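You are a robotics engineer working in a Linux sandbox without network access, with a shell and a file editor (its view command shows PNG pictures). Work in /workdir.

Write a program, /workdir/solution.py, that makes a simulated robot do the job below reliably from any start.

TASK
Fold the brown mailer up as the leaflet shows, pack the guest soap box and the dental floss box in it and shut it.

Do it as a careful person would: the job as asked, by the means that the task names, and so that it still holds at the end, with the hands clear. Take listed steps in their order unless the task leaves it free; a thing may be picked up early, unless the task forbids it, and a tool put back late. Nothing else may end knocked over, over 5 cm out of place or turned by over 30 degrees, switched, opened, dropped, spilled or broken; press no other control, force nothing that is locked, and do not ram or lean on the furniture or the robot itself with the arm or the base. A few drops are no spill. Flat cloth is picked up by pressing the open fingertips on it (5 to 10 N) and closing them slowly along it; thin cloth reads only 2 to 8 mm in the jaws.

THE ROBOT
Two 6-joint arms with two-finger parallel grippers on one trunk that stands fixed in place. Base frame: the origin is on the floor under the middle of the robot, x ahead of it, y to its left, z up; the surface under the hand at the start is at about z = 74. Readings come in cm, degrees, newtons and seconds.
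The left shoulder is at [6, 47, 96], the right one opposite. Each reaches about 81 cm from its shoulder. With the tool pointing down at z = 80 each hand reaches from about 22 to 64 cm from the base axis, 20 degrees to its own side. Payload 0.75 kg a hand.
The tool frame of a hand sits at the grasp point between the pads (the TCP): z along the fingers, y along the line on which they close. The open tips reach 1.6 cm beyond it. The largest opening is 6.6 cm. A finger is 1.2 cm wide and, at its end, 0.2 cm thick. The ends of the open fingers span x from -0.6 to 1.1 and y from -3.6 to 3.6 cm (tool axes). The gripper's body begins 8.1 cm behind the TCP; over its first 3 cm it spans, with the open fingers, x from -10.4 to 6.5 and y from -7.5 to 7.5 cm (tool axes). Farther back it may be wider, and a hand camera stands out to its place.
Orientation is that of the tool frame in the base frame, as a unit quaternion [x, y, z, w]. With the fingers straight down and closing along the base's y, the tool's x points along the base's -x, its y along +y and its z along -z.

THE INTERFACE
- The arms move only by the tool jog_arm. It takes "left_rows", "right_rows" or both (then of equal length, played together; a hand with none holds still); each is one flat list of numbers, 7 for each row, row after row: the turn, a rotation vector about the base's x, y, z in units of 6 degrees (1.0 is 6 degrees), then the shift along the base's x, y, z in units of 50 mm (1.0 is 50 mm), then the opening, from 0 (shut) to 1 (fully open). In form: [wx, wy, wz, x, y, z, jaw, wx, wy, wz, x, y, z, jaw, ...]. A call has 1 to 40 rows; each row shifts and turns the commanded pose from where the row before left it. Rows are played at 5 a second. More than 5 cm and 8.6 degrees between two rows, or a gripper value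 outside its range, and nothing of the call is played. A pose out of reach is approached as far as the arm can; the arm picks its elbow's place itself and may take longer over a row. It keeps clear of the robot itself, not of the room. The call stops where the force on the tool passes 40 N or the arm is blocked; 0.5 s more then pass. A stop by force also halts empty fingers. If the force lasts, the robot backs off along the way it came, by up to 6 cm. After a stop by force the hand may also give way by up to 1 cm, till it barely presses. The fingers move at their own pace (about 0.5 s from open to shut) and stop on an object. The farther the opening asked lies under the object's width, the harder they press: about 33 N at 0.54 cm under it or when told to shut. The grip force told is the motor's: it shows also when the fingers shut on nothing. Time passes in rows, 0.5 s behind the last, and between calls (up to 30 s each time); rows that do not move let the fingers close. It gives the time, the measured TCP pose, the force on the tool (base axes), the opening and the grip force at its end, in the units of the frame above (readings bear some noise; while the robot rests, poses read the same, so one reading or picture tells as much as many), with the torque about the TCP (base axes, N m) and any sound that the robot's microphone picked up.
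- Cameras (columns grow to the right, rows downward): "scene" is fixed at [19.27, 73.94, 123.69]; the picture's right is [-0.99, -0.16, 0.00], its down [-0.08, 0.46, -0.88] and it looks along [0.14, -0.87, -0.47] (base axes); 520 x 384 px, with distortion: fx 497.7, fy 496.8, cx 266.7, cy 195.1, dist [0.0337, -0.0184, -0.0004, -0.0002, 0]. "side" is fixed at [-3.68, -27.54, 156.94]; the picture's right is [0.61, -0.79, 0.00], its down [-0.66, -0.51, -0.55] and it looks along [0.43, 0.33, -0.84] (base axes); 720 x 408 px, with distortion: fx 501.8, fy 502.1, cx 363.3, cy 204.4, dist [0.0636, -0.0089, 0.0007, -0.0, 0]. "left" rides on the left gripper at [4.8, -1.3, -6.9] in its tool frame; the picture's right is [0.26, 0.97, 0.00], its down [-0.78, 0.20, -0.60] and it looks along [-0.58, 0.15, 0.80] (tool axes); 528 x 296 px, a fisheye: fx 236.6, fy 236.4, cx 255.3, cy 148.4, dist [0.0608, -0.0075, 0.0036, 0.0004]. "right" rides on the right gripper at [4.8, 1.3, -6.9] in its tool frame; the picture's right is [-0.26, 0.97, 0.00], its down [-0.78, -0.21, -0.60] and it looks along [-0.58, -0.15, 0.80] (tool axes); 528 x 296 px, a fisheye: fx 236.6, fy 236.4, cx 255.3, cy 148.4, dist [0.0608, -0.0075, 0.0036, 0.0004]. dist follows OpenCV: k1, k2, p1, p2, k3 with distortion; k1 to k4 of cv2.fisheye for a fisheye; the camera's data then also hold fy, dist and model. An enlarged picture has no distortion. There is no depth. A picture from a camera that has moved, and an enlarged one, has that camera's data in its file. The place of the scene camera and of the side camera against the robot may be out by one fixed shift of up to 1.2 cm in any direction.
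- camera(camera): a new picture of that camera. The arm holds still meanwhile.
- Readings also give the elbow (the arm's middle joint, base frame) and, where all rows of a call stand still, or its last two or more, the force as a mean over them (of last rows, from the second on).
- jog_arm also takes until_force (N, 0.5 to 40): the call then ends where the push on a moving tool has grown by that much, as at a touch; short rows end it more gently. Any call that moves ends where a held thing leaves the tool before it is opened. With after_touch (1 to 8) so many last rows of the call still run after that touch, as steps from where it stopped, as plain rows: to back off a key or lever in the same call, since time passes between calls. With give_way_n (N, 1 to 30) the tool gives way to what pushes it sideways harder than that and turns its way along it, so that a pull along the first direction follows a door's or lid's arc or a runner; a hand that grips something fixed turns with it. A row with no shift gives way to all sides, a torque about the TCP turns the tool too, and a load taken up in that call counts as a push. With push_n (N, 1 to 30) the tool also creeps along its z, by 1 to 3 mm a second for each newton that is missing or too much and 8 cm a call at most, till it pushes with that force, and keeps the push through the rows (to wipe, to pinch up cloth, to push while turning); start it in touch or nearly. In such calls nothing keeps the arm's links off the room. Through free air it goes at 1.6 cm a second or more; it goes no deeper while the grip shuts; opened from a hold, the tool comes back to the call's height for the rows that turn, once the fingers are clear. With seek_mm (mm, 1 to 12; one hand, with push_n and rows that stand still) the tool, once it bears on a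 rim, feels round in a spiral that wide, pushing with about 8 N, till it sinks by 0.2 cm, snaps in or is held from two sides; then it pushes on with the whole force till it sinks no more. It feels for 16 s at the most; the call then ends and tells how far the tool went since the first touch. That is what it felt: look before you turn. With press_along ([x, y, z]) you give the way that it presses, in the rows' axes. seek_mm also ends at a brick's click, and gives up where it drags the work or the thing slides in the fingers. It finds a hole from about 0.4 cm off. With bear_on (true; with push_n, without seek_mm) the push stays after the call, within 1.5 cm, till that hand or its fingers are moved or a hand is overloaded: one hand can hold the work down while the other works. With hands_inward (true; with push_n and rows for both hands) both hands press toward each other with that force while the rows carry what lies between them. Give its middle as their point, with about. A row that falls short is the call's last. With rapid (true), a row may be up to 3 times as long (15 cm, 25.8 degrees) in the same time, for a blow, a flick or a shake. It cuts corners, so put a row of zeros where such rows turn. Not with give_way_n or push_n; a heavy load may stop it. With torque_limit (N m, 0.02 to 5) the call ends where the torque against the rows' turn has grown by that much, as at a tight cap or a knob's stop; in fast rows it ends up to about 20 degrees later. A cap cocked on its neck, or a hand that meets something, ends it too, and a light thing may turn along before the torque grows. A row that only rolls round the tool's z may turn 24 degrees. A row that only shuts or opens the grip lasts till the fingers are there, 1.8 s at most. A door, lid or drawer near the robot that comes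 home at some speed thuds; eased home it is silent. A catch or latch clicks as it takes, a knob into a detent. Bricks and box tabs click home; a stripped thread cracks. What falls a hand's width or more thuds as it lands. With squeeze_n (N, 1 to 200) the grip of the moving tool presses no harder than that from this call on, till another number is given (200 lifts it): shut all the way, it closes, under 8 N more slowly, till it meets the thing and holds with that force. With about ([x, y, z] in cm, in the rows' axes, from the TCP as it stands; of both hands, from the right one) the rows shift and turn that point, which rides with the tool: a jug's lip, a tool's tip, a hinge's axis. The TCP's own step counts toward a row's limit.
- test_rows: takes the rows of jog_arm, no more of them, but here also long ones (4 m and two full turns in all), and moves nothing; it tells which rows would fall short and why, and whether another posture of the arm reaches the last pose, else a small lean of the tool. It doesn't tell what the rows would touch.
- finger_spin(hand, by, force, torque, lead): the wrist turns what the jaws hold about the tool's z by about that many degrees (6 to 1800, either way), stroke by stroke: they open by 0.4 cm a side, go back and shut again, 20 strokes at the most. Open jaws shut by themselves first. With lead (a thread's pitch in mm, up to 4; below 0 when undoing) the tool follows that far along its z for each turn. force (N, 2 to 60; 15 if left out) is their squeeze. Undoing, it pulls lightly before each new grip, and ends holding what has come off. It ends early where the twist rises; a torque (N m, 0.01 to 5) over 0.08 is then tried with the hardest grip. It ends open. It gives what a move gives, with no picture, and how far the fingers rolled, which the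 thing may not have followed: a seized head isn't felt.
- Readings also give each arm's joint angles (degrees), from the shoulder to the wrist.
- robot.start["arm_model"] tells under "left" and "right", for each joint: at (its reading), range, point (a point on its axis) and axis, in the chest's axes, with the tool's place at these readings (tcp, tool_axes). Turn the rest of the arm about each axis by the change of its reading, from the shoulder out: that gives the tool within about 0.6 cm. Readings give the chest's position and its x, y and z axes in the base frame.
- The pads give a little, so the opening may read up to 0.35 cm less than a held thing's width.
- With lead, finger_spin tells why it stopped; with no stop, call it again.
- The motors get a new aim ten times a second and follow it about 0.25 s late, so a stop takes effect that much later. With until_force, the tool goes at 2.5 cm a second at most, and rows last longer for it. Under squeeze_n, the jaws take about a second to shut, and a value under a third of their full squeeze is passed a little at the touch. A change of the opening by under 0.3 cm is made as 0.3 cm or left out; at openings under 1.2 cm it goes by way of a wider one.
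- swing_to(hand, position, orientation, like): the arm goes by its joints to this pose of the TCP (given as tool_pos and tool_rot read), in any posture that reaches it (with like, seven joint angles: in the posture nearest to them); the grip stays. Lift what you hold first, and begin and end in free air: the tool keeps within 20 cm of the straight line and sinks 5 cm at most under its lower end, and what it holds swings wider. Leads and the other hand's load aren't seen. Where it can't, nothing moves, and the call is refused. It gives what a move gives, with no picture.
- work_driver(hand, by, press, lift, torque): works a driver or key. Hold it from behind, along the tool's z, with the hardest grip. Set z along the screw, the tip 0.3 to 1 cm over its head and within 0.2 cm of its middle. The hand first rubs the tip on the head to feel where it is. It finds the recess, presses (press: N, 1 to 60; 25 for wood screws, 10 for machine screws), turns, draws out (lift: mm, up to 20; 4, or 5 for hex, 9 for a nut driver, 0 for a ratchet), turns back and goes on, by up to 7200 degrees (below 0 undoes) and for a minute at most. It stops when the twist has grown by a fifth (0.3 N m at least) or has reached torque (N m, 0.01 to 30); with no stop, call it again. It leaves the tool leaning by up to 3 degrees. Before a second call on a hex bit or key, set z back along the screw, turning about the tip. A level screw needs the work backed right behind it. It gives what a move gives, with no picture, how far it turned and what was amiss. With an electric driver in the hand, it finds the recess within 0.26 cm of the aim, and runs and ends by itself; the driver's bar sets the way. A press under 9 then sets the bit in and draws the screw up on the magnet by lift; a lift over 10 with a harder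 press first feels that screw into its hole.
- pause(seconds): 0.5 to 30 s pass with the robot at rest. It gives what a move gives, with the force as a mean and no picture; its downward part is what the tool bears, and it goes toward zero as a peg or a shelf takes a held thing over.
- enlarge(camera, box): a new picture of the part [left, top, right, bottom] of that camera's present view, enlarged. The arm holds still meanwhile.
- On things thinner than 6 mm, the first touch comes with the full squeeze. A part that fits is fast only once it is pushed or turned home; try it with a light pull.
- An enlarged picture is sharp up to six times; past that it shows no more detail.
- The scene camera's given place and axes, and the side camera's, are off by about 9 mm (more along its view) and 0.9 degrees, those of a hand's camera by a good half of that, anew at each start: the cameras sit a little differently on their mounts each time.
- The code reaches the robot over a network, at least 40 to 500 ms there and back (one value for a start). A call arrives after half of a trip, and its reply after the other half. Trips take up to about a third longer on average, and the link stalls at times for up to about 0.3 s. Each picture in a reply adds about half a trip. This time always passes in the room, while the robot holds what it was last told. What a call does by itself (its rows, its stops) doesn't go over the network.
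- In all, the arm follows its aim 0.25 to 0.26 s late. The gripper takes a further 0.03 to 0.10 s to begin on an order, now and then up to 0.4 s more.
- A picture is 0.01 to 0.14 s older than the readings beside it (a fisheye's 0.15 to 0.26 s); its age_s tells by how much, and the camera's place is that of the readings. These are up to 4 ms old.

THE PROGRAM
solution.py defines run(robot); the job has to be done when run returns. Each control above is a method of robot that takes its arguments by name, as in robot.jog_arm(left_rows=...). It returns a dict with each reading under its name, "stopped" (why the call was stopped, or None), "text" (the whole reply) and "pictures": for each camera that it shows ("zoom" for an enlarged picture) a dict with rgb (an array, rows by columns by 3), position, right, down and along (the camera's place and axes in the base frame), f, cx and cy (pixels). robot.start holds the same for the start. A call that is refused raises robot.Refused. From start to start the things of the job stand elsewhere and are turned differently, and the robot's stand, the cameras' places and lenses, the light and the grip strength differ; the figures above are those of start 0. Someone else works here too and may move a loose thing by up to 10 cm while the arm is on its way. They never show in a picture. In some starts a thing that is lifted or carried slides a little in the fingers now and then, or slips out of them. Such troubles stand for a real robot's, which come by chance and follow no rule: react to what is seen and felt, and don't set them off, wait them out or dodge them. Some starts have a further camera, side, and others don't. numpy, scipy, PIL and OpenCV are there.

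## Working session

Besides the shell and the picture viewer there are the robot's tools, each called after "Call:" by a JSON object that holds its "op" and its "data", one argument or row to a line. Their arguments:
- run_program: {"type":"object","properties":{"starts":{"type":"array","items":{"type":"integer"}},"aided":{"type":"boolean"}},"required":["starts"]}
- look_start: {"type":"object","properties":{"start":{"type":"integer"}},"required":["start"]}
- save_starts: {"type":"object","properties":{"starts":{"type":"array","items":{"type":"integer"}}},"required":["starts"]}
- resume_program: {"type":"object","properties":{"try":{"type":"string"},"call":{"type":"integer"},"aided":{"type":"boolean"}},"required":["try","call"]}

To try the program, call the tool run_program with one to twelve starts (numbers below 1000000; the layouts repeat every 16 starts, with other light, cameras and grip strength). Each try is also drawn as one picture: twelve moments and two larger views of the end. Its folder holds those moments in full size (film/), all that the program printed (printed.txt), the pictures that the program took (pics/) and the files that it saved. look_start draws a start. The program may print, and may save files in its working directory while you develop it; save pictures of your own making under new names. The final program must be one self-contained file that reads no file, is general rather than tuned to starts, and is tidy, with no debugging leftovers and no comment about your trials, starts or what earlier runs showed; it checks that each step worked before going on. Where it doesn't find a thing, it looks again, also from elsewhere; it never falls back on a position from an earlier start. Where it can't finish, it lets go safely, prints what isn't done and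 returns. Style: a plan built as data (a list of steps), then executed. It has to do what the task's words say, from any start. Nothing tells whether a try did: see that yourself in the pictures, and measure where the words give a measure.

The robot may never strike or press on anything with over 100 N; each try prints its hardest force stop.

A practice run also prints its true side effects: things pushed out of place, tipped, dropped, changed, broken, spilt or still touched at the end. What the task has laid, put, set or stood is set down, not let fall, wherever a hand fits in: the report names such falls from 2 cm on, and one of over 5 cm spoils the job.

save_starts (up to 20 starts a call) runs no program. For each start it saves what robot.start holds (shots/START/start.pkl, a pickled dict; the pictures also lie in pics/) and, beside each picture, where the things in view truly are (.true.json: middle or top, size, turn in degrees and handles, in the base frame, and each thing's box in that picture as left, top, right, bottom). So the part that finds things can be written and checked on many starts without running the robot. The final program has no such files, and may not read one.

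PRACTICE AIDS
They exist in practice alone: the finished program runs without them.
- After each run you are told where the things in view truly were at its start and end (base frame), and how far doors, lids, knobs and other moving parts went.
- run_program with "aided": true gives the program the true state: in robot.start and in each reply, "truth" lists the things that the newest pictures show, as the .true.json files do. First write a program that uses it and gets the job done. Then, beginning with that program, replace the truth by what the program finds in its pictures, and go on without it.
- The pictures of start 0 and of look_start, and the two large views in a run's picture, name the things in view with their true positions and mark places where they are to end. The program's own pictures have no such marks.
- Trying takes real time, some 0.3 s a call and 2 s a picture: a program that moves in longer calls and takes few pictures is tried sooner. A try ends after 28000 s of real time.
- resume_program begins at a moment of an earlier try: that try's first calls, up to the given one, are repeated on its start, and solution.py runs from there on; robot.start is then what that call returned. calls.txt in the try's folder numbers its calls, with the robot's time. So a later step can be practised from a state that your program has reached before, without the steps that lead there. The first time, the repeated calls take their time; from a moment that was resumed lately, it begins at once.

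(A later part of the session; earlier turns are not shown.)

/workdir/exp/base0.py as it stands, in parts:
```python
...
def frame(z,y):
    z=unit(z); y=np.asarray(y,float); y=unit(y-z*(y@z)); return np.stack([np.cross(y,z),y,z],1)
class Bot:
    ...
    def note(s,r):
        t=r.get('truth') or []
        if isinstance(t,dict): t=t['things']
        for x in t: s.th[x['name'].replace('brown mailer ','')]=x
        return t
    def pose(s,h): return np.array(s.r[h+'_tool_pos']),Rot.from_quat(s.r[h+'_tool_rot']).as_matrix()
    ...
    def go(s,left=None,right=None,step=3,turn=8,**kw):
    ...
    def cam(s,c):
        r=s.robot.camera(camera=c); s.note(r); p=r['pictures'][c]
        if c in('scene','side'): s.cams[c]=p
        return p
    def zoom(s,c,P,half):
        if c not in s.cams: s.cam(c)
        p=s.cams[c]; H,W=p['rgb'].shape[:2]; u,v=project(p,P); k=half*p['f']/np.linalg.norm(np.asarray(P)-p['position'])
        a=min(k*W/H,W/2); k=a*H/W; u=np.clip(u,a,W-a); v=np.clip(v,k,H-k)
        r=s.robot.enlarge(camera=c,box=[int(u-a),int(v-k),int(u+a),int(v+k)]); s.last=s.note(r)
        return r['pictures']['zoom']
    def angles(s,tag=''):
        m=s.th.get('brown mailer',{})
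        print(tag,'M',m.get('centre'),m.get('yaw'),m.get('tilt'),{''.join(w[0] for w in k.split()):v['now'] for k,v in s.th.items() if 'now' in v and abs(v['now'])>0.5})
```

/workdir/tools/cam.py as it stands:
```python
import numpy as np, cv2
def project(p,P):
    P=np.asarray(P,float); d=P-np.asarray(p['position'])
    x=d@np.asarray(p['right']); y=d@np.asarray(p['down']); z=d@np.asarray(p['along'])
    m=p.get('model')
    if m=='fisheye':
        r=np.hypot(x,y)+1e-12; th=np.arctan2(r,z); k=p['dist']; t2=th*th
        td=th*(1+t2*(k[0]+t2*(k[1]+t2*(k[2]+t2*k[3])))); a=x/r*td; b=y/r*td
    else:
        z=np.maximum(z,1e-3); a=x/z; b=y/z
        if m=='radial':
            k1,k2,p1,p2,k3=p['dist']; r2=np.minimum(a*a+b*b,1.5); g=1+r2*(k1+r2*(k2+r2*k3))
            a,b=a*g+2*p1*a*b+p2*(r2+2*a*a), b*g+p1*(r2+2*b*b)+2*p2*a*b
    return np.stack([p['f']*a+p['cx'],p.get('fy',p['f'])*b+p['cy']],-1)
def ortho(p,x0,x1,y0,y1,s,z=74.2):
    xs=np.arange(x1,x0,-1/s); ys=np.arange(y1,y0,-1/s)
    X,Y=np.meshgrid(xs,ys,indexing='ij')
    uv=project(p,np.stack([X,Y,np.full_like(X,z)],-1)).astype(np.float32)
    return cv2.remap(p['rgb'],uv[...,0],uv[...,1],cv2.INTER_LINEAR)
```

```bash
cd /workdir; cat $(ls -d runs/* | tail -1)/printed.txt | grep -v '^\.\.\.' | cut -c1-170
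```

```text
 l t=2.8 p [ 30.21  39.86 100.56] e [ 0.21 -0.14  0.56] r [-0.3  0.1 -0.2] F [5.8, -1.7, 2.3] w 6.61 q [16.1, -19.1, 0.0, 120.2, 0.4, 79.0, 15.8]
 r t=2.8 p [ 35.09 -34.98  95.05] e [0.09 0.02 0.05] r [0.  0.5 0.1] F [6.2, 3.0, -0.3] w 6.61 q [22.4, -4.0, 0.0, 116.2, 0.1, 68.3, 22.2]
 r t=7.6 p [ 32.06 -34.82  98.22] e [0.06 0.18 0.22] r [-0.  -0.2  0.1] F [6.3, 3.3, -0.4] w 0.0 q [25.1, -11.4, 0.0, 117.6, -0.1, 73.7, 50.1]
 r t=12.1 p [ 31.83 -35.03  98.36] e [-0.17 -0.03  0.36] r [ 0.8  1.3 -0.2] F [-5.9, -2.0, -3.0] w 0.0 q [24.0, -11.3, 0.0, 117.3, 1.3, 74.9, -40.9]
 r t=14.7 p [ 31.84 -35.05  98.37] e [-0.16 -0.05  0.37] r [ 0.6  1.2 -0.2] F [-2.4, -1.0, -0.3] w 6.58 q [24.1, -11.3, 0.0, 117.3, 1.1, 75.0, -40.8]
 r t=18.2 p [ 34.59 -12.4   80.17] e [-0.41 -0.4   0.17] r [-0.2  0.  -0.1] F [-4.3, -4.7, 3.4] w 0.0 q [42.0, 25.9, 0.0, 112.3, 41.2, 30.0, 7.9]
 r t=19.1 p [ 34.74 -12.29  80.17] e [-0.41 -0.29  0.17] r [ 0.  -0.1 -0.2] F [-5.0, -4.2, 3.3] w 0.0 q [42.0, 26.0, 0.0, 112.1, 41.5, 29.9, 7.9]
 r t=20.0 p [ 34.9  -12.14  80.23] e [-0.4  -0.14  0.23] r [ 0.1 -0.3 -0.3] F [-5.2, -5.1, 2.3] w 0.0 q [42.0, 26.1, 0.0, 111.7, 41.4, 29.9, 8.0]
 r t=20.9 p [ 35.06 -12.23  80.28] e [-0.39 -0.23  0.28] r [ 0.1 -0.3 -0.3] F [-6.3, -5.8, 1.3] w 0.0 q [41.7, 26.2, 0.0, 111.5, 41.2, 30.1, 8.0]
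 r t=21.8 p [ 35.16 -12.19  80.32] e [-0.44 -0.19  0.32] r [ 0.1 -0.3 -0.2] F [-5.3, -3.8, 1.2] w 0.0 q [41.7, 26.2, 0.0, 111.2, 41.0, 30.3, 8.1]
 r t=22.7 p [ 35.16 -12.19  80.32] e [-0.29 -0.19  0.32] r [ 0.1 -0.3 -0.2] F [-1.9, -2.0, 2.1] w 0.0 q [41.7, 26.3, 0.0, 111.2, 41.0, 30.3, 8.1]
 r t=23.5 p [ 35.16 -12.17  80.32] e [-0.14 -0.17  0.32] r [ 0.1 -0.3 -0.3] F [-1.6, -0.9, 2.0] w 0.0 q [41.7, 26.3, 0.0, 111.2, 41.1, 30.3, 8.1]
 r t=24.4 p [ 35.19 -12.14  80.34] e [ 0.04 -0.14  0.34] r [ 0.3 -0.3 -0.4] F [1.4, 1.0, 2.6] w 0.0 q [41.7, 26.3, 0.0, 111.2, 41.2, 30.2, 8.1]
 r t=25.3 p [ 35.12 -12.18  80.25] e [ 0.12 -0.18  0.25] r [ 0.1 -0.2 -0.5] F [2.5, 2.2, 1.9] w 0.0 q [41.8, 26.3, 0.0, 111.4, 41.3, 30.1, 8.1]
 r t=26.2 p [ 34.9  -12.12  80.16] e [ 0.05 -0.12  0.16] r [ 0.  -0.2 -0.3] F [3.4, 2.3, 0.0] w 0.0 q [42.0, 26.3, 0.0, 111.6, 41.4, 30.0, 8.1]
 r t=27.1 p [ 34.72 -12.23  80.02] e [ 0.02 -0.23  0.02] r [-0.1 -0.  -0.5] F [4.9, 2.3, -0.4] w 0.0 q [42.1, 26.3, 0.0, 111.9, 41.5, 29.8, 8.1]
 r t=28.0 p [ 34.6  -12.16  80.02] e [-0.1  -0.31  0.02] r [-0.1 -0.  -0.4] F [5.0, 3.2, -0.8] w 0.0 q [42.2, 26.3, 0.0, 112.0, 41.5, 29.8, 8.2]
 r t=28.9 p [ 34.49 -12.08  80.  ] e [-0.21 -0.38  0.  ] r [-0.2  0.2 -0.5] F [0.2, -0.9, -1.0] w 0.0 q [42.4, 26.3, 0.0, 112.0, 41.4, 29.8, 8.6]
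 r t=29.8 p [ 34.37 -11.96  79.99] e [-0.33 -0.41 -0.01] r [-0.2  0.3 -0.4] F [-0.8, -1.9, -1.0] w 0.0 q [42.7, 26.3, 0.0, 112.0, 41.3, 29.8, 8.9]
 r t=30.7 p [ 34.33 -11.8   80.08] e [-0.37 -0.4   0.08] r [-0.2  0.2 -0.5] F [-3.6, -3.8, 1.9] w 0.0 q [42.9, 26.3, 0.0, 111.8, 41.0, 29.8, 9.5]
 r t=31.6 p [ 34.33 -11.78  80.09] e [-0.37 -0.23  0.09] r [-0.2  0.1 -0.3] F [1.1, -0.5, 0.4] w 0.0 q [42.9, 26.3, 0.0, 111.7, 41.0, 29.8, 9.3]
 r t=32.5 p [ 34.38 -11.82  80.08] e [-0.32 -0.12  0.08] r [-0.2  0.1 -0.2] F [2.5, 1.2, -0.7] w 0.0 q [42.8, 26.3, 0.0, 111.7, 41.1, 29.8, 9.0]
 r t=33.4 p [ 34.49 -11.9   80.08] e [-0.21 -0.05  0.08] r [-0.1  0.1 -0.2] F [2.6, 3.2, -0.2] w 0.0 q [42.6, 26.3, 0.0, 111.8, 41.3, 29.8, 8.7]
 r t=34.3 p [ 34.46 -11.97  80.06] e [-0.24  0.03  0.06] r [-0.1  0.1 -0.2] F [3.5, 4.2, 0.1] w 0.0 q [42.6, 26.3, 0.0, 111.9, 41.4, 29.8, 8.5]
 r t=35.2 p [ 34.52 -12.19  79.97] e [-0.18 -0.04 -0.03] r [-0.2  0.1 -0.3] F [4.5, 3.8, -2.2] w 0.0 q [42.3, 26.3, 0.0, 112.1, 41.5, 29.8, 8.2]
 r t=36.1 p [ 34.43 -12.34  79.83] e [-0.27 -0.04 -0.17] r [-0.3  0.3 -0.3] F [5.4, 4.3, -3.2] w 0.0 q [42.2, 26.3, 0.0, 112.4, 41.7, 29.8, 7.9]
 r t=37.0 p [ 34.43 -12.34  79.83] e [-0.27 -0.04 -0.32] r [-0.3  0.3 -0.3] F [4.8, 4.9, -3.9] w 0.0 q [42.2, 26.3, 0.0, 112.4, 41.7, 29.8, 7.9]
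 r t=37.9 p [ 34.38 -12.41  79.79] e [-0.32 -0.11 -0.51] r [-0.3  0.3 -0.3] F [4.6, 4.4, -4.5] w 0.0 q [42.2, 26.3, 0.0, 112.5, 41.6, 29.8, 7.9]
 r t=38.8 p [ 34.4  -12.42  79.94] e [-0.3  -0.12 -0.51] r [-0.3  0.2 -0.3] F [4.8, 4.4, -4.8] w 0.0 q [42.2, 26.0, 0.0, 112.5, 41.3, 29.8, 8.2]
 r t=39.7 p [ 34.4  -12.45  80.06] e [-0.3  -0.15 -0.54] r [-0.4  0.3 -0.2] F [5.4, 5.3, -6.6] w 0.0 q [42.1, 25.8, 0.0, 112.5, 41.0, 30.0, 8.5]
 r t=40.6 p [ 34.43 -12.47  80.06] e [-0.27 -0.17 -0.39] r [-0.4  0.3 -0.3] F [4.3, 5.1, -4.6] w 0.0 q [42.1, 25.8, 0.0, 112.5, 41.0, 30.0, 8.4]
 r t=41.4 p [ 34.45 -12.45  80.08] e [-0.25 -0.15 -0.22] r [-0.3  0.3 -0.3] F [4.9, 4.5, -3.2] w 0.0 q [42.0, 25.8, 0.0, 112.5, 41.4, 30.0, 8.1]
 r t=42.4 p [ 34.44 -12.46  80.06] e [-0.26 -0.16 -0.09] r [-0.2  0.2 -0.2] F [5.0, 4.2, -0.3] w 0.0 q [42.0, 25.9, 0.0, 112.6, 41.7, 29.9, 7.7]
 r t=43.2 p [ 34.49 -12.45  80.05] e [-0.21 -0.15  0.05] r [-0.1  0.1 -0.3] F [2.7, 1.7, -0.1] w 0.0 q [42.0, 25.9, 0.0, 112.7, 41.9, 29.7, 7.5]
 r t=44.1 p [ 34.51 -12.43  80.06] e [-0.19 -0.13  0.21] r [-0.1 -0.  -0.4] F [1.6, 0.5, 1.4] w 0.0 q [42.0, 25.9, 0.0, 112.7, 42.0, 29.7, 7.4]
 r t=45.0 p [ 34.59 -12.36  80.11] e [-0.11 -0.06  0.41] r [ 0.3 -0.3 -0.3] F [0.6, 1.4, 2.0] w 0.0 q [42.0, 25.9, 0.0, 112.7, 42.4, 29.4, 6.9]
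```

```bash
cd /workdir; cat > tools/sheet.py <<'E'
import sys,glob,os
from PIL import Image,ImageDraw
# sheet.py run pattern cols width [from to step]
run=sys.argv[1]
runs=sorted(glob.glob('/workdir/runs/*'),key=lambda p:int(os.path.basename(p).split('_')[0]))
run=runs[int(run)] if run.startswith('-') else [r for r in runs if int(os.path.basename(r).split('_')[0])==int(run)][0]
fs=sorted(glob.glob(run+'/'+(sys.argv[2] if '/' in sys.argv[2] else 'pics/*'+sys.argv[2]+'*.png')))
c=int(sys.argv[3]); w=int(sys.argv[4])
if len(sys.argv)>5:
    a=sys.argv[5]
    fs=[fs[int(i)] for i in a.split(',')] if ':' not in a else eval('fs['+a+']')
ims=[Image.open(f).convert('RGB') for f in fs]
ims=[i.resize((w,round(i.height*w/i.width)),Image.LANCZOS) for i in ims]
rows=[ims[i:i+c] for i in range(0,len(ims),c)]
W=Image.new('RGB',(w*c,sum(max(i.height for i in r) for r in rows))); y=0;k=0
d=ImageDraw.Draw(W)
for r in rows:
    for j,i in enumerate(r):
        W.paste(i,(j*w,y)); d.text((j*w+3,y+2),os.path.basename(fs[k])[:-4],fill=(255,255,0)); k+=1
    y+=max(i.height for i in r)
W.save('/workdir/view/a.png'); print(run,len(fs),W.size)
E
python3 tools/sheet.py -1 '' 3 520 13:
```

```text
/workdir/runs/005_start12 9 (1560, 1155)
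```

View /workdir/view/a.png

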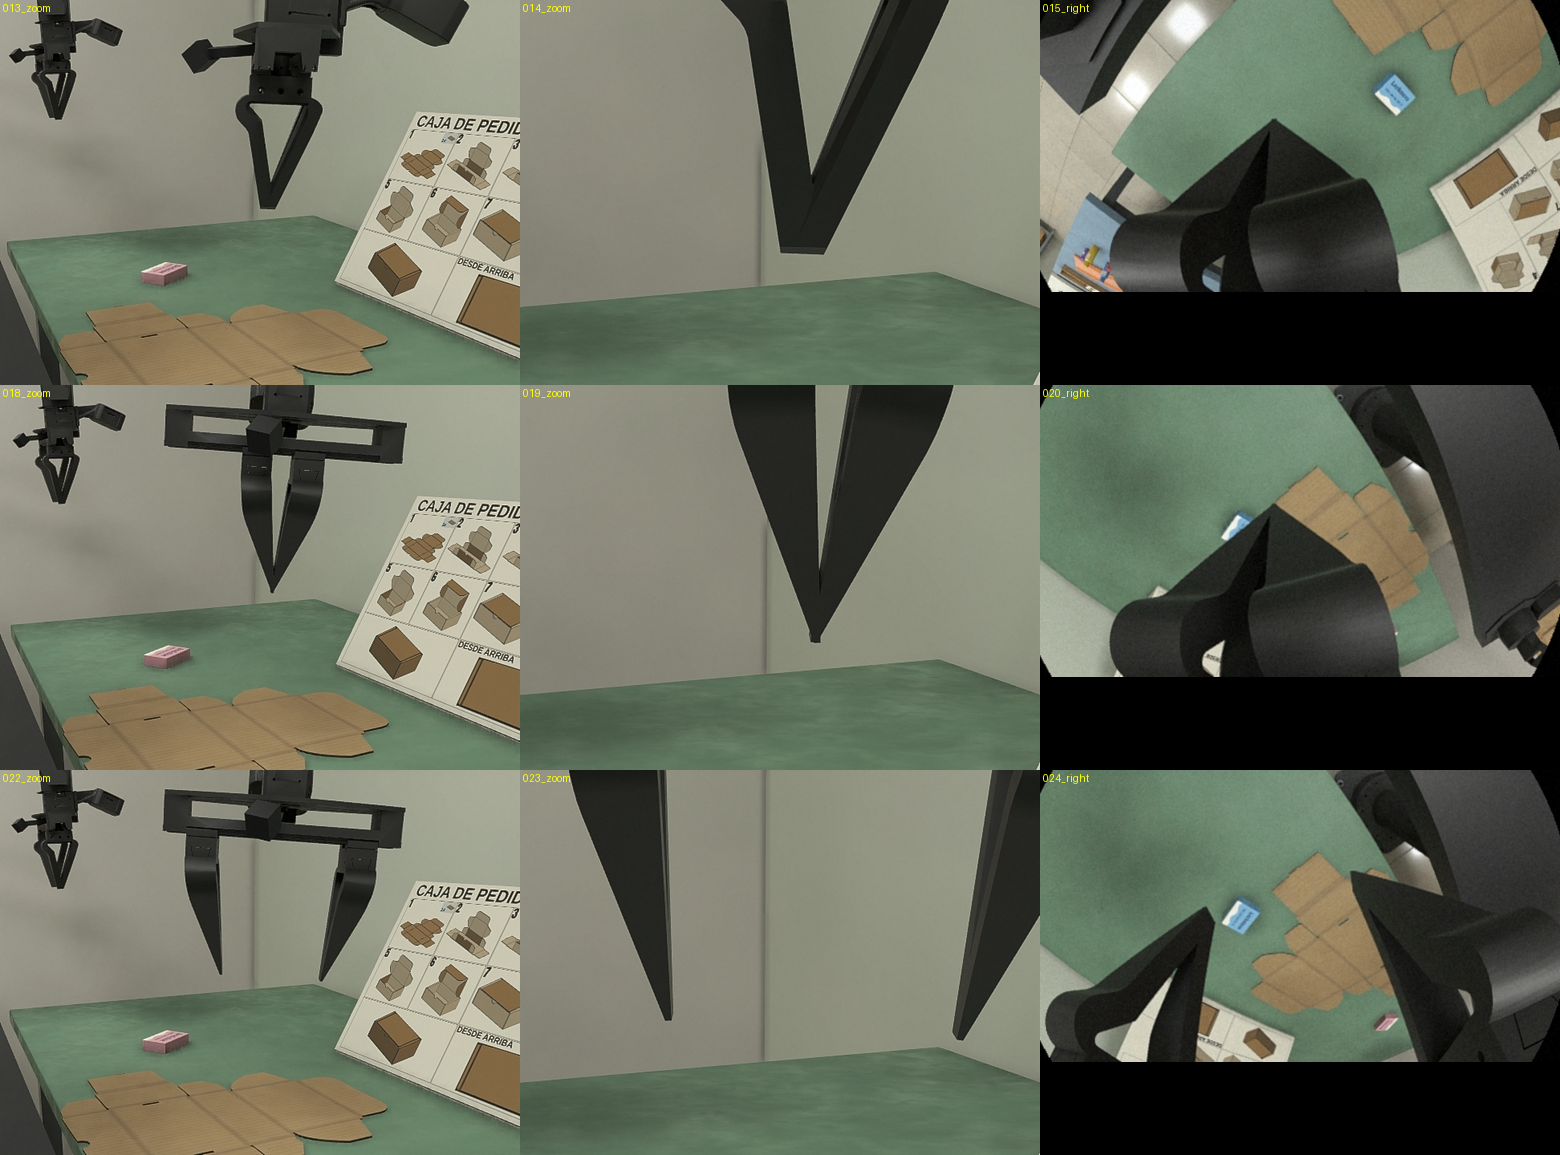

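```bash
cd /workdir; cat >> tools/cam.py <<'E'
import json
from PIL import Image
def load(f):
    p=json.load(open(f[:-4]+'.json')); p['rgb']=np.array(Image.open(f).convert('RGB'))
    for k in('position','right','down','along'): p[k]=np.array(p[k])
    return p
E
python3 - <<'E'
import sys; sys.path.insert(0,'/workdir/tools')
from cam import *
import glob
# accurate pivots from truth, averaged over the starts
acc={}
for s in range(16):
    th={}
    for f in glob.glob(f'/workdir/shots/{s}/pics/*.true.json'):
        for t in json.load(open(f))['things']: th[t['name']]=t
    m=th['brown mailer']; a=np.radians(m['yaw']+90); R=np.array([[np.cos(a),-np.sin(a)],[np.sin(a),np.cos(a)]])
    for n,t in th.items():
        if 'pivot' in t:
            v=[(np.array(x[:2])-m['centre'][:2])@R for x in [t['pivot'],t['centre']]+t.get('handles',[t['centre']])]
            v=np.array(v); v[:,1]*=-1 if 'right' in n else 1
            acc.setdefault(n.replace('left ','').replace('right ','')[13:],[]).append(v.ravel())
for n,v in acc.items(): print(n,np.mean(v,0).round(2),len(v))
fs=sorted(glob.glob('/workdir/runs/005_start12/pics/*zoom.png'))[:9]
s=34; us=np.arange(-13,28,1/s); vs=np.arange(23,-23,-1/s)
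U,V=np.meshgrid(us[::-1],vs,indexing='ij'); a=np.radians(3.3)
P=np.stack([34.07+U*np.cos(a)-V*np.sin(a),-6.07+U*np.sin(a)+V*np.cos(a),U*0+74.3],-1)
out=np.zeros(U.shape+(3,),np.uint8)
for f in fs:
    p=load(f); uv=project(p,P).astype(np.float32); im=cv2.remap(p['rgb'],uv[...,0],uv[...,1],cv2.INTER_LINEAR)
    m=(uv[...,0]>2)&(uv[...,1]>2)&(uv[...,0]<p['rgb'].shape[1]-3)&(uv[...,1]<p['rgb'].shape[0]-3); out[m]=im[m]
np.save('/workdir/view/mosaic.npy',out)
Image.fromarray(out).save('/workdir/view/a.png')
E
```

```text
lid wing [15.78  7.68 15.98  9.8  17.   11.78] 16
back ear [ 8.12  8.48  7.91 10.74  7.52 12.44] 26
lid [ 1.094e+01 -1.000e-02  1.594e+01 -1.000e-02  1.594e+01 -1.000e-02] 10
tuck flap [ 2.088e+01 -2.000e-02  2.345e+01 -3.000e-02  2.520e+01 -3.000e-02] 6
back wall [ 5.14 -0.    8.06  0.    8.06  0.  ] 15
outer wall [-0.    8.83 -0.02 11.76 -0.02 11.76] 28
wall top [-1.000e-02  1.463e+01 -0.000e+00  1.498e+01 -0.000e+00  1.498e+01] 30
inner wall [-1.000e-02  1.531e+01  1.000e-02  1.814e+01  0.000e+00  2.021e+01] 27
front ear [-8.13  8.49 -7.91 10.73 -7.52 12.44] 21
front wall [-5.16  0.02 -8.01  0.01 -8.01  0.01] 13
```

View /workdir/view/a.png

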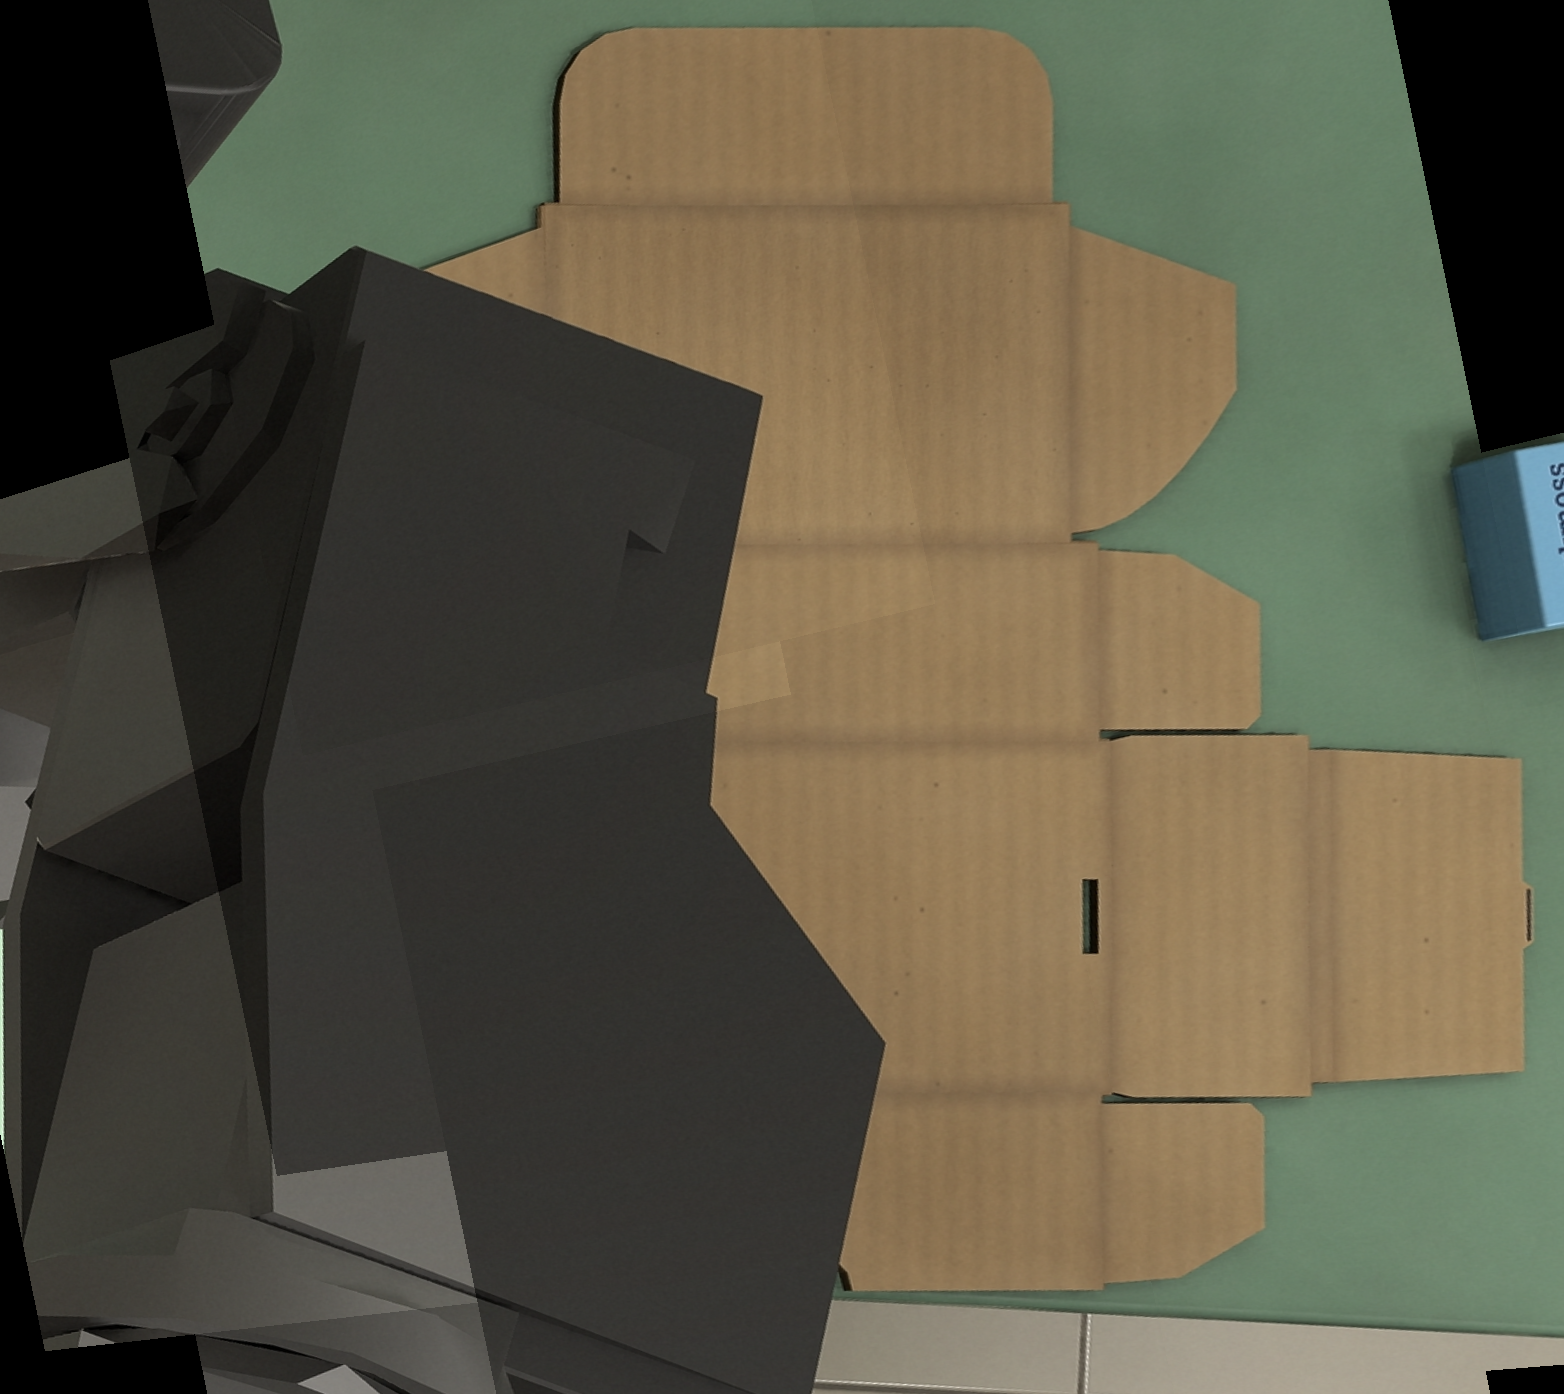

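```bash
cd /workdir; cat >> exp/base0.py <<'E'
import builtins
_log=open('log.txt','w')
def print(*a): builtins.print(*a,file=_log,flush=True)
def mframe(b):
    m=b.th['brown mailer']; a=np.radians(m['yaw']+90)
    R=Rot.from_rotvec([0,0,a]).as_matrix(); o=np.array([*m['centre'][:2],74.0])
    return o,R
TIP=np.array([0,0,1.6])
E
cat > exp/e2.py <<'E'
def run(robot):
    b=Bot(robot); o,M=mframe(b)
    def W(p,R,j=None,n=1): return (o+M@np.array(p,float)-M@R@TIP,M@R,j,n)
    def tip(h): p,R=b.pose(h); return M.T@(p+R@TIP-o)
    def sh(h,t): print(t,h[0],'tip',tip(h),'cmd',M.T@(b.cmd[h][0]+b.cmd[h][1]@TIP-o),'F',b.r[h+'_wrist_force'],'w',b.r[h+'_grip_width'])
    def look(t,P=(0,-15,3),half=9):
        b.zoom('scene',o+M@np.array(P,float),half); b.angles(t)
    RL=frame([0,-0.6,-1],[0,1,0]); RR=frame([0,1,-1],[0,1,0])
    # left works, right holds
    RL=frame([0,-1,-1],[0,1,0]); RR=frame([0,0.6,-1],[0,1,0])
    b.go(left=[W([2.5,23.5,4],RL,0)],right=[W([0,-4,4],RR,0)])
    for z in[1,0.5,0,-0.5,-1.0]:
        b.go(left=[W([2.5,23.5,z],RL)],right=[W([0,-4,z],RR)],step=1); sh('left','dn'); sh('right','dn')
        if z in(1,0,-1): look('dn',(2.5,22,1),3.5)
    b.go(left=[W([2.5,23.5,-0.4],RL),W([2.5,19.5,-0.4],RL)],step=0.7); sh('left','in'); look('in',(2.5,22,1),3.5)
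    for v,z in[(19.5,0.7),(19.3,2),(18.5,4),(16,6.5),(12,8),(8.8,9)]:
        b.go(left=[W([2.5,v,z],RL)],step=0.7); sh('left','up'); look('up',(0,v,z),7)
    b.go(left=[W([2.5,24,9],RL)],step=2); look('rel',(0,14,3),10)
    robot.pause(seconds=10); look('rel10',(0,14,3),10)
E
cat exp/base0.py exp/e2.py > solution.py
cat > tools/log.sh <<'E'
#!/bin/bash
d=$(ls -d /workdir/runs/* | sort -t/ -k4 -n | tail -${1:-1} | head -1); echo $d; cat $d/log.txt | cut -c1-${2:-200}
E
chmod +x tools/log.sh
```

```text
(no output)
```

Call:
{"op": "run_program", "data": {
  "starts": [7],
  "aided": true
}}

```text
start 7: the program ran to its end; ended at 32 s after 27 calls; force stops 0; side effects: order box is still touched; picture: runs/006_start7/film.png
truly, at the start (base frame, cm): brown mailer middle [30.2, -1.9, 74.1], turned -87.0 degrees; guest soap box middle [42.1, 24.3, 74.9], turned -28.0 degrees; brown mailer inside top [30.6, -1.8, 74.3], turned -87.0 degrees; dental floss box middle [35.5, -29.1, 74.8], turned 166.0 degrees; brown mailer right outer wall middle [30.8, -13.6, 74.1], turned to -0.0 degrees (shut 90.0, open 0.0); brown mailer right wall top middle [30.9, -16.8, 74.1], turned to -0.0 degrees (shut 90.0, open 0.0); brown mailer right back ear middle [38.6, -12.2, 74.1], turned to 0.0 degrees (shut 90.0, open 0.0); brown mailer right inner wall middle [31.1, -20.0, 74.1], turned to -0.0 degrees (shut 90.0, open 0.0); brown mailer right front ear middle [22.8, -13.0, 74.1], turned to -0.0 degrees (shut 90.0, open 0.0); brown mailer back wall middle [38.3, -1.5, 74.1], turned to -0.0 degrees (shut 90.0, open 0.0); brown mailer right lid wing middle [46.7, -10.9, 74.1], turned to 0.0 degrees (shut 90.0, open 0.0); brown mailer front wall middle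 [22.2, -2.2, 74.1], turned to 0.0 degrees (shut 90.0, open 0.0); brown mailer left wall top middle [29.5, 13.1, 74.1], turned to -0.0 degrees (shut 90.0, open 0.0); brown mailer left inner wall middle [29.4, 16.3, 74.1], turned to -0.0 degrees (shut 90.0, open 0.0); brown mailer left outer wall middle [29.7, 9.9, 74.1], turned to -0.0 degrees (shut 90.0, open 0.0); brown mailer lid middle [46.2, -1.1, 74.1], turned to -0.0 degrees (shut 90.0, open 0.0)
truly, at the end (base frame, cm): brown mailer middle [30.5, -1.4, 74.1], turned -87.0 degrees; guest soap box middle [42.1, 24.3, 74.9], turned -28.0 degrees; brown mailer inside top [30.9, -1.4, 74.3], turned -87.0 degrees; dental floss box middle [35.5, -29.1, 74.8], turned 166.0 degrees; brown mailer right outer wall middle [31.0, -13.2, 74.2], turned to 0.0 degrees (shut 90.0, open 0.0); brown mailer front wall middle [22.5, -1.8, 74.2], turned to 0.0 degrees (shut 90.0, open 0.0); brown mailer back wall middle [38.5, -1.1, 74.2], turned to 0.0 degrees (shut 90.0, open 0.0); brown mailer right front ear middle [23.0, -12.5, 74.2], turned to 0.0 degrees (shut 90.0, open 0.0); brown mailer right back ear middle [38.8, -11.8, 74.2], turned to 0.0 degrees (shut 90.0, open 0.0); brown mailer right wall top middle [31.1, -16.4, 74.2], turned to -0.0 degrees (shut 90.0, open 0.0); brown mailer left inner wall middle [29.7, 16.7, 74.2], turned to 0.1 degrees (shut 90.0, open 0.0); brown mailer right inner wall middle [31.3, -19.5, 74.2], turned to -0.0 degrees (shut 90.0, open 0.0); brown mailer left wall top middle [29.8, 13.5, 74.2], turned to -0.0 degrees (shut 90.0, open 0.0); brown mailer left outer wall middle [29.9, 10.3, 74.2], turned to 0.0 degrees (shut 90.0, open 0.0); brown mailer right lid wing middle [46.9, -10.5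, 74.2], turned to 0.0 degrees (shut 90.0, open 0.0); brown mailer lid middle [46.4, -0.7, 74.2], turned to -0.0 degrees (shut 90.0, open 0.0)
truly, parts that move: brown mailer right outer wall turns from 90 (shut) to 0 (open) degrees: -0 at the start, -0 to -0 on the way, 0 at the end; brown mailer right wall top turns from 90 (shut) to 0 (open) degrees: -0 at the start, -0 to -0 on the way, -0 at the end; brown mailer right back ear turns from 90 (shut) to 0 (open) degrees: 0 at the start, 0 to 0 on the way, 0 at the end; brown mailer right inner wall turns from 90 (shut) to 0 (open) degrees: -0 at the start, -0 to -0 on the way, -0 at the end; brown mailer right front ear turns from 90 (shut) to 0 (open) degrees: -0 at the start, -0 to -0 on the way, 0 at the end; brown mailer back wall turns from 90 (shut) to 0 (open) degrees: -0 at the start, -0 to -0 on the way, 0 at the end; brown mailer right lid wing turns from 90 (shut) to 0 (open) degrees: 0 at the start, 0 to 0 on the way, 0 at the end; brown mailer front wall turns from 90 (shut) to 0 (open) degrees: 0 at the start, 0 to 0 on the way, 0 at the end
```

```bash
cd /workdir; tools/log.sh; python3 tools/sheet.py -1 zoom 4 390
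```

```text
/workdir/runs/006_start7
dn l tip [ 1.96 23.79  1.52] cmd [ 2.5 23.5  1. ] F [-5.0, 1.7, 4.7] w 0.0
dn r tip [-0.09 -4.14  1.44] cmd [-0. -4.  1.] F [-0.3, -1.4, 2.6] w 0.0
dn M [30.2, -1.9, 74.1] -87.0 0 {}
dn l tip [ 2.05 23.75  1.07] cmd [ 2.5 23.5  0.5] F [-4.9, 1.7, 3.9] w 0.0
dn r tip [-0.19 -4.3   0.76] cmd [-0.  -4.   0.5] F [-2.5, -3.1, 4.2] w 0.0
dn l tip [ 2.05 23.74  0.49] cmd [ 2.5 23.5  0. ] F [-4.1, 1.2, 4.0] w 0.0
dn r tip [-0.22 -4.33  0.24] cmd [-0. -4.  0.] F [-3.2, -3.0, 3.7] w 0.0
dn M [30.2, -1.9, 74.1] -87.0 0 {}
dn l tip [ 2.07 23.75  0.16] cmd [ 2.5 23.5 -0.5] F [-5.0, 3.3, 8.3] w 0.0
dn r tip [-0.18 -4.21  0.14] cmd [-0.  -4.  -0.5] F [-3.0, -6.1, 8.9] w 0.0
dn l tip [ 2.11 23.74  0.12] cmd [ 2.5 23.5 -1. ] F [-9.9, 12.9, 26.0] w 0.0
dn r tip [-0.05 -3.99  0.11] cmd [-0. -4. -1.] F [-4.5, -9.2, 16.8] w 0.0
dn M [30.4, -1.5, 74.1] -87.0 0 {}
in l tip [ 2.65 20.78  0.24] cmd [ 2.5 19.5 -0.4] F [-10.4, 18.8, 21.2] w 0.0
in M [30.4, -1.4, 74.1] -87.0 0 {}
up l tip [ 2.68 20.75  0.25] cmd [ 2.5 19.5  0.7] F [1.1, 7.5, -6.9] w 0.0
up M [30.4, -1.4, 74.1] -87.0 0 {}
up l tip [ 2.12 19.61  1.89] cmd [ 2.5 19.3  2. ] F [1.9, -1.2, -6.2] w 0.0
up M [30.4, -1.4, 74.1] -87.0 0 {}
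up l tip [ 1.83 18.98  3.68] cmd [ 2.5 18.5  4. ] F [-0.1, 1.8, -5.9] w 0.0
up M [30.4, -1.4, 74.1] -87.0 0 {}
up l tip [ 1.86 16.51  6.07] cmd [ 2.5 16.   6.5] F [-0.5, 1.5, -5.2] w 0.0
up M [30.5, -1.4, 74.1] -87.0 0 {}
up l tip [ 2.02 12.57  7.65] cmd [ 2.5 12.   8. ] F [-1.9, 2.0, -2.3] w 0.0
up M [30.5, -1.4, 74.1] -87.0 0 {}
up l tip [2.15 9.26 9.2 ] cmd [2.5 8.8 9. ] F [-4.7, 4.6, 2.4] w 0.0
up M [30.5, -1.4, 74.1] -87.0 0 {}
rel M [30.5, -1.4, 74.1] -87.0 0 {}
rel10 M [30.5, -1.4, 74.1] -87.0 0 {}
/workdir/runs/006_start7 12 (1560, 867)
```

View /workdir/view/a.png

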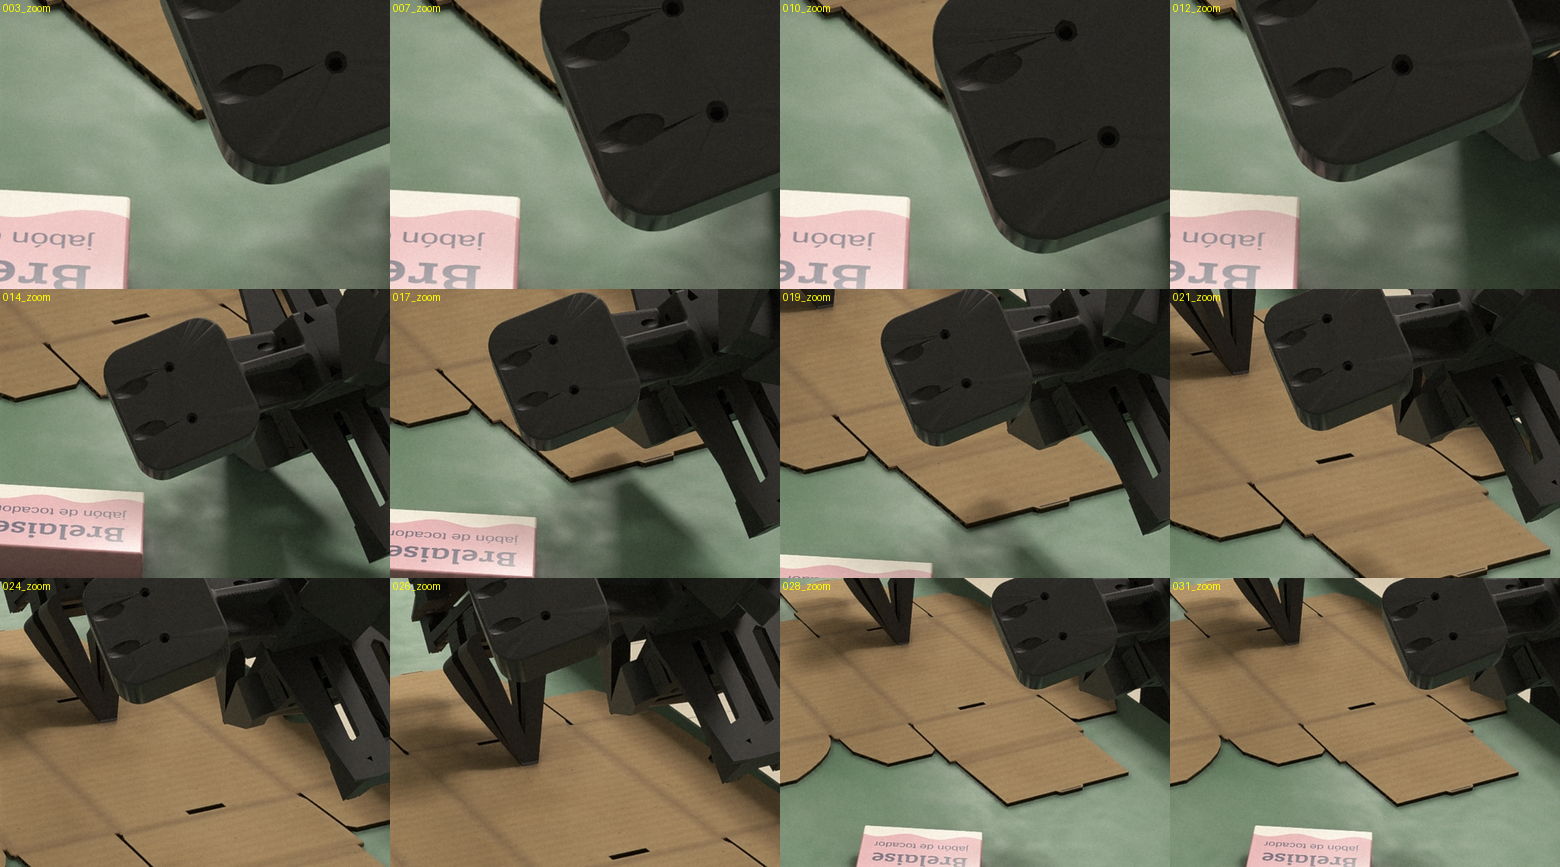

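```bash
cd /workdir; cat >> exp/base0.py <<'E'
class X:
    def __init__(s,robot):
        s.b=Bot(robot); s.o,s.M=mframe(s.b); s.t={'left':TIP,'right':TIP}
    def W(s,h,p,R,j=None,n=1): return (s.o+s.M@np.array(p,float)-s.M@R@s.t[h],s.M@R,j,n)
    def go(s,left=None,right=None,**kw):
        return s.b.go(**{h:[s.W(h,*w) for w in v] for h,v in(('left',left),('right',right)) if v},**kw)
    def tip(s,h): p,R=s.b.pose(h); return s.M.T@(p+R@s.t[h]-s.o)
    def sh(s,h,t):
        b=s.b; print(t,h[0],'tip',s.tip(h),'cmd',s.M.T@(b.cmd[h][0]+b.cmd[h][1]@s.t[h]-s.o),'F',b.r[h+'_wrist_force'],'w',b.r[h+'_grip_width'])
    def look(s,t,P=(0,0,3),half=14,c='scene'):
        s.b.zoom(c,s.o+s.M@np.array(P,float),half); s.b.angles(t)
    def hand(s,h,t,half=None):
        if half:
            p0=s.b.robot.start['pictures'][h]; R0=Rot.from_quat(s.b.robot.start[h+'_tool_rot']).as_matrix()
            s.b.cams[h]=p0; s.b.zoom(h,np.array(s.b.robot.start[h+'_tool_pos'])+R0@s.t[h],half)
        else: s.b.cam(h)
        s.b.angles(t)
def dirv(az,el):
    az,el=np.radians([az,el]); return np.array([np.cos(az)*np.cos(el),np.sin(az)*np.cos(el),-np.sin(el)])
E
cat > exp/e3.py <<'E'
def run(robot):
    x=X(robot); RR=frame([0,0.6,-1],[0,1,0])
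    x.t['left']=np.array([0.25,-3.3,1.6])
    x.go(right=[([0,-4,4],RR,0)]); x.go(right=[([0,-4,-0.9],RR,0)],step=1)
    for el in(70,55,40):
        R=frame(dirv(-90,el),[0,1,0]); x.t['left']=np.array([0.25,3.3,1.6])
        x.go(left=[([-2.5,23,4],R,1)])
        x.go(left=[([-2.5,23,-0.6],R)],step=1); x.sh('left','dn'); x.hand('left','dn',2.5)
        x.go(left=[([-2.5,19.3,-0.5],R)],step=0.6); x.sh('left','in'); x.hand('left','in',2.5)
        x.go(left=[([-2.5,19.3,1.0],R)],step=0.3); x.sh('left','up'); x.hand('left','up',2.5)
        x.go(left=[([-2.5,19.3,2.0],R)],step=0.3); x.sh('left','up'); x.hand('left','up')
        x.go(left=[([-2.5,24,2.0],R)],step=1); x.look('rel',(0,16,1),8)
E
cat exp/base0.py exp/e3.py > solution.py
```

```text
(no output)
```

Call:
{"op": "run_program", "data": {
  "starts": [1],
  "aided": true
}}

```text
start 1: the program ran to its end; ended at 37 s after 35 calls; force stops 2, the hardest at 46 N; side effects: order box is still touched; picture: runs/007_start1/film.png
truly, at the start (base frame, cm): brown mailer middle [32.8, 1.0, 74.1], turned -114.0 degrees; guest soap box middle [45.9, 35.8, 74.9], turned 141.0 degrees; brown mailer inside top [33.2, 0.8, 74.3], turned -114.0 degrees; dental floss box middle [29.4, -27.3, 74.8], turned 27.0 degrees; brown mailer left front ear middle [30.0, 14.0, 74.1], turned to -0.0 degrees (shut 90.0, open 0.0); brown mailer left outer wall middle [37.7, 11.7, 74.1], turned to -0.0 degrees (shut 90.0, open 0.0); brown mailer right wall top middle [26.6, -12.7, 74.1], turned to -0.0 degrees (shut 90.0, open 0.0); brown mailer left wall top middle [39.0, 14.6, 74.1], turned to -0.0 degrees (shut 90.0, open 0.0); brown mailer right inner wall middle [25.3, -15.5, 74.1], turned to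 -0.0 degrees (shut 90.0, open 0.0); brown mailer right outer wall middle [27.9, -9.7, 74.1], turned to -0.0 degrees (shut 90.0, open 0.0); brown mailer left inner wall middle [40.3, 17.5, 74.1], turned to -0.0 degrees (shut 90.0, open 0.0); brown mailer right front ear middle [21.1, -5.5, 74.1], turned to -0.0 degrees (shut 90.0, open 0.0); brown mailer right back ear middle [35.5, -12.1, 74.1], turned to 0.0 degrees (shut 90.0, open 0.0); brown mailer front wall middle [25.5, 4.3, 74.1], turned to 0.0 degrees (shut 90.0, open 0.0); brown mailer left back ear middle [44.4, 7.5, 74.1], turned to 0.0 degrees (shut 90.0, open 0.0); brown mailer right lid wing middle [43.3, -14.6, 74.1], turned to 0.0 degrees (shut 90.0, open 0.0)
truly, at the end (base frame, cm): brown mailer middle [32.7, 1.1, 74.1], turned -111.0 degrees; guest soap box middle [45.9, 35.8, 74.9], turned 141.0 degrees; brown mailer inside top [33.1, 0.9, 74.3], turned -111.0 degrees; dental floss box middle [29.4, -27.3, 74.8], turned 27.0 degrees; brown mailer left inner wall middle [39.3, 18.0, 74.4], turned to 1.3 degrees (shut 90.0, open 0.0); brown mailer right outer wall middle [28.5, -9.9, 74.2], turned to 0.1 degrees (shut 90.0, open 0.0); brown mailer left wall top middle [38.2, 15.0, 74.2], turned to 1.3 degrees (shut 90.0, open 0.0); brown mailer back wall middle [40.2, -1.8, 74.1], turned to -0.0 degrees (shut 90.0, open 0.0); brown mailer right back ear middle [36.2, -11.8, 74.2], turned to 0.1 degrees (shut 90.0, open 0.0); brown mailer right wall top middle [27.3, -12.9, 74.2], turned to -0.0 degrees (shut 90.0, open 0.0); brown mailer front wall middle [25.3, 4.0, 74.2], turned to 0.0 degrees (shut 90.0, open 0.0); brown mailer right front ear middle [21.5, -6.1, 74.2], turned to 0.1 degrees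 (shut 90.0, open 0.0); brown mailer left outer wall middle [37.0, 12.0, 74.2], turned to 0.8 degrees (shut 90.0, open 0.0); brown mailer right inner wall middle [26.1, -15.8, 74.2], turned to -0.0 degrees (shut 90.0, open 0.0); brown mailer left front ear middle [29.3, 14.0, 74.2], turned to 0.0 degrees (shut 90.0, open 0.0); brown mailer right lid wing middle [44.0, -13.9, 74.2], turned to 0.1 degrees (shut 90.0, open 0.0)
truly, parts that move: brown mailer left front ear turns from 90 (shut) to 0 (open) degrees: -0 at the start, -0 to -0 on the way, 0 at the end; brown mailer left outer wall turns from 90 (shut) to 0 (open) degrees: -0 at the start, -0 to 6.8 on the way, 0.8 at the end; brown mailer right wall top turns from 90 (shut) to 0 (open) degrees: -0 at the start, -0 to -0 on the way, -0 at the end; brown mailer left wall top turns from 90 (shut) to 0 (open) degrees: -0 at the start, -0 to 3.3 on the way, 1.3 at the end; brown mailer right inner wall turns from 90 (shut) to 0 (open) degrees: -0 at the start, -0 to -0 on the way, -0 at the end; brown mailer right outer wall turns from 90 (shut) to 0 (open) degrees: -0 at the start, -0 to 0.1 on the way, 0.1 at the end; brown mailer left inner wall turns from 90 (shut) to 0 (open) degrees: -0 at the start, -0 to 2.9 on the way, 1.3 at the end; brown mailer right front ear turns from 90 (shut) to 0 (open) degrees: -0 at the start, -0 to 0.1 on the way, 0.1 at the end
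```

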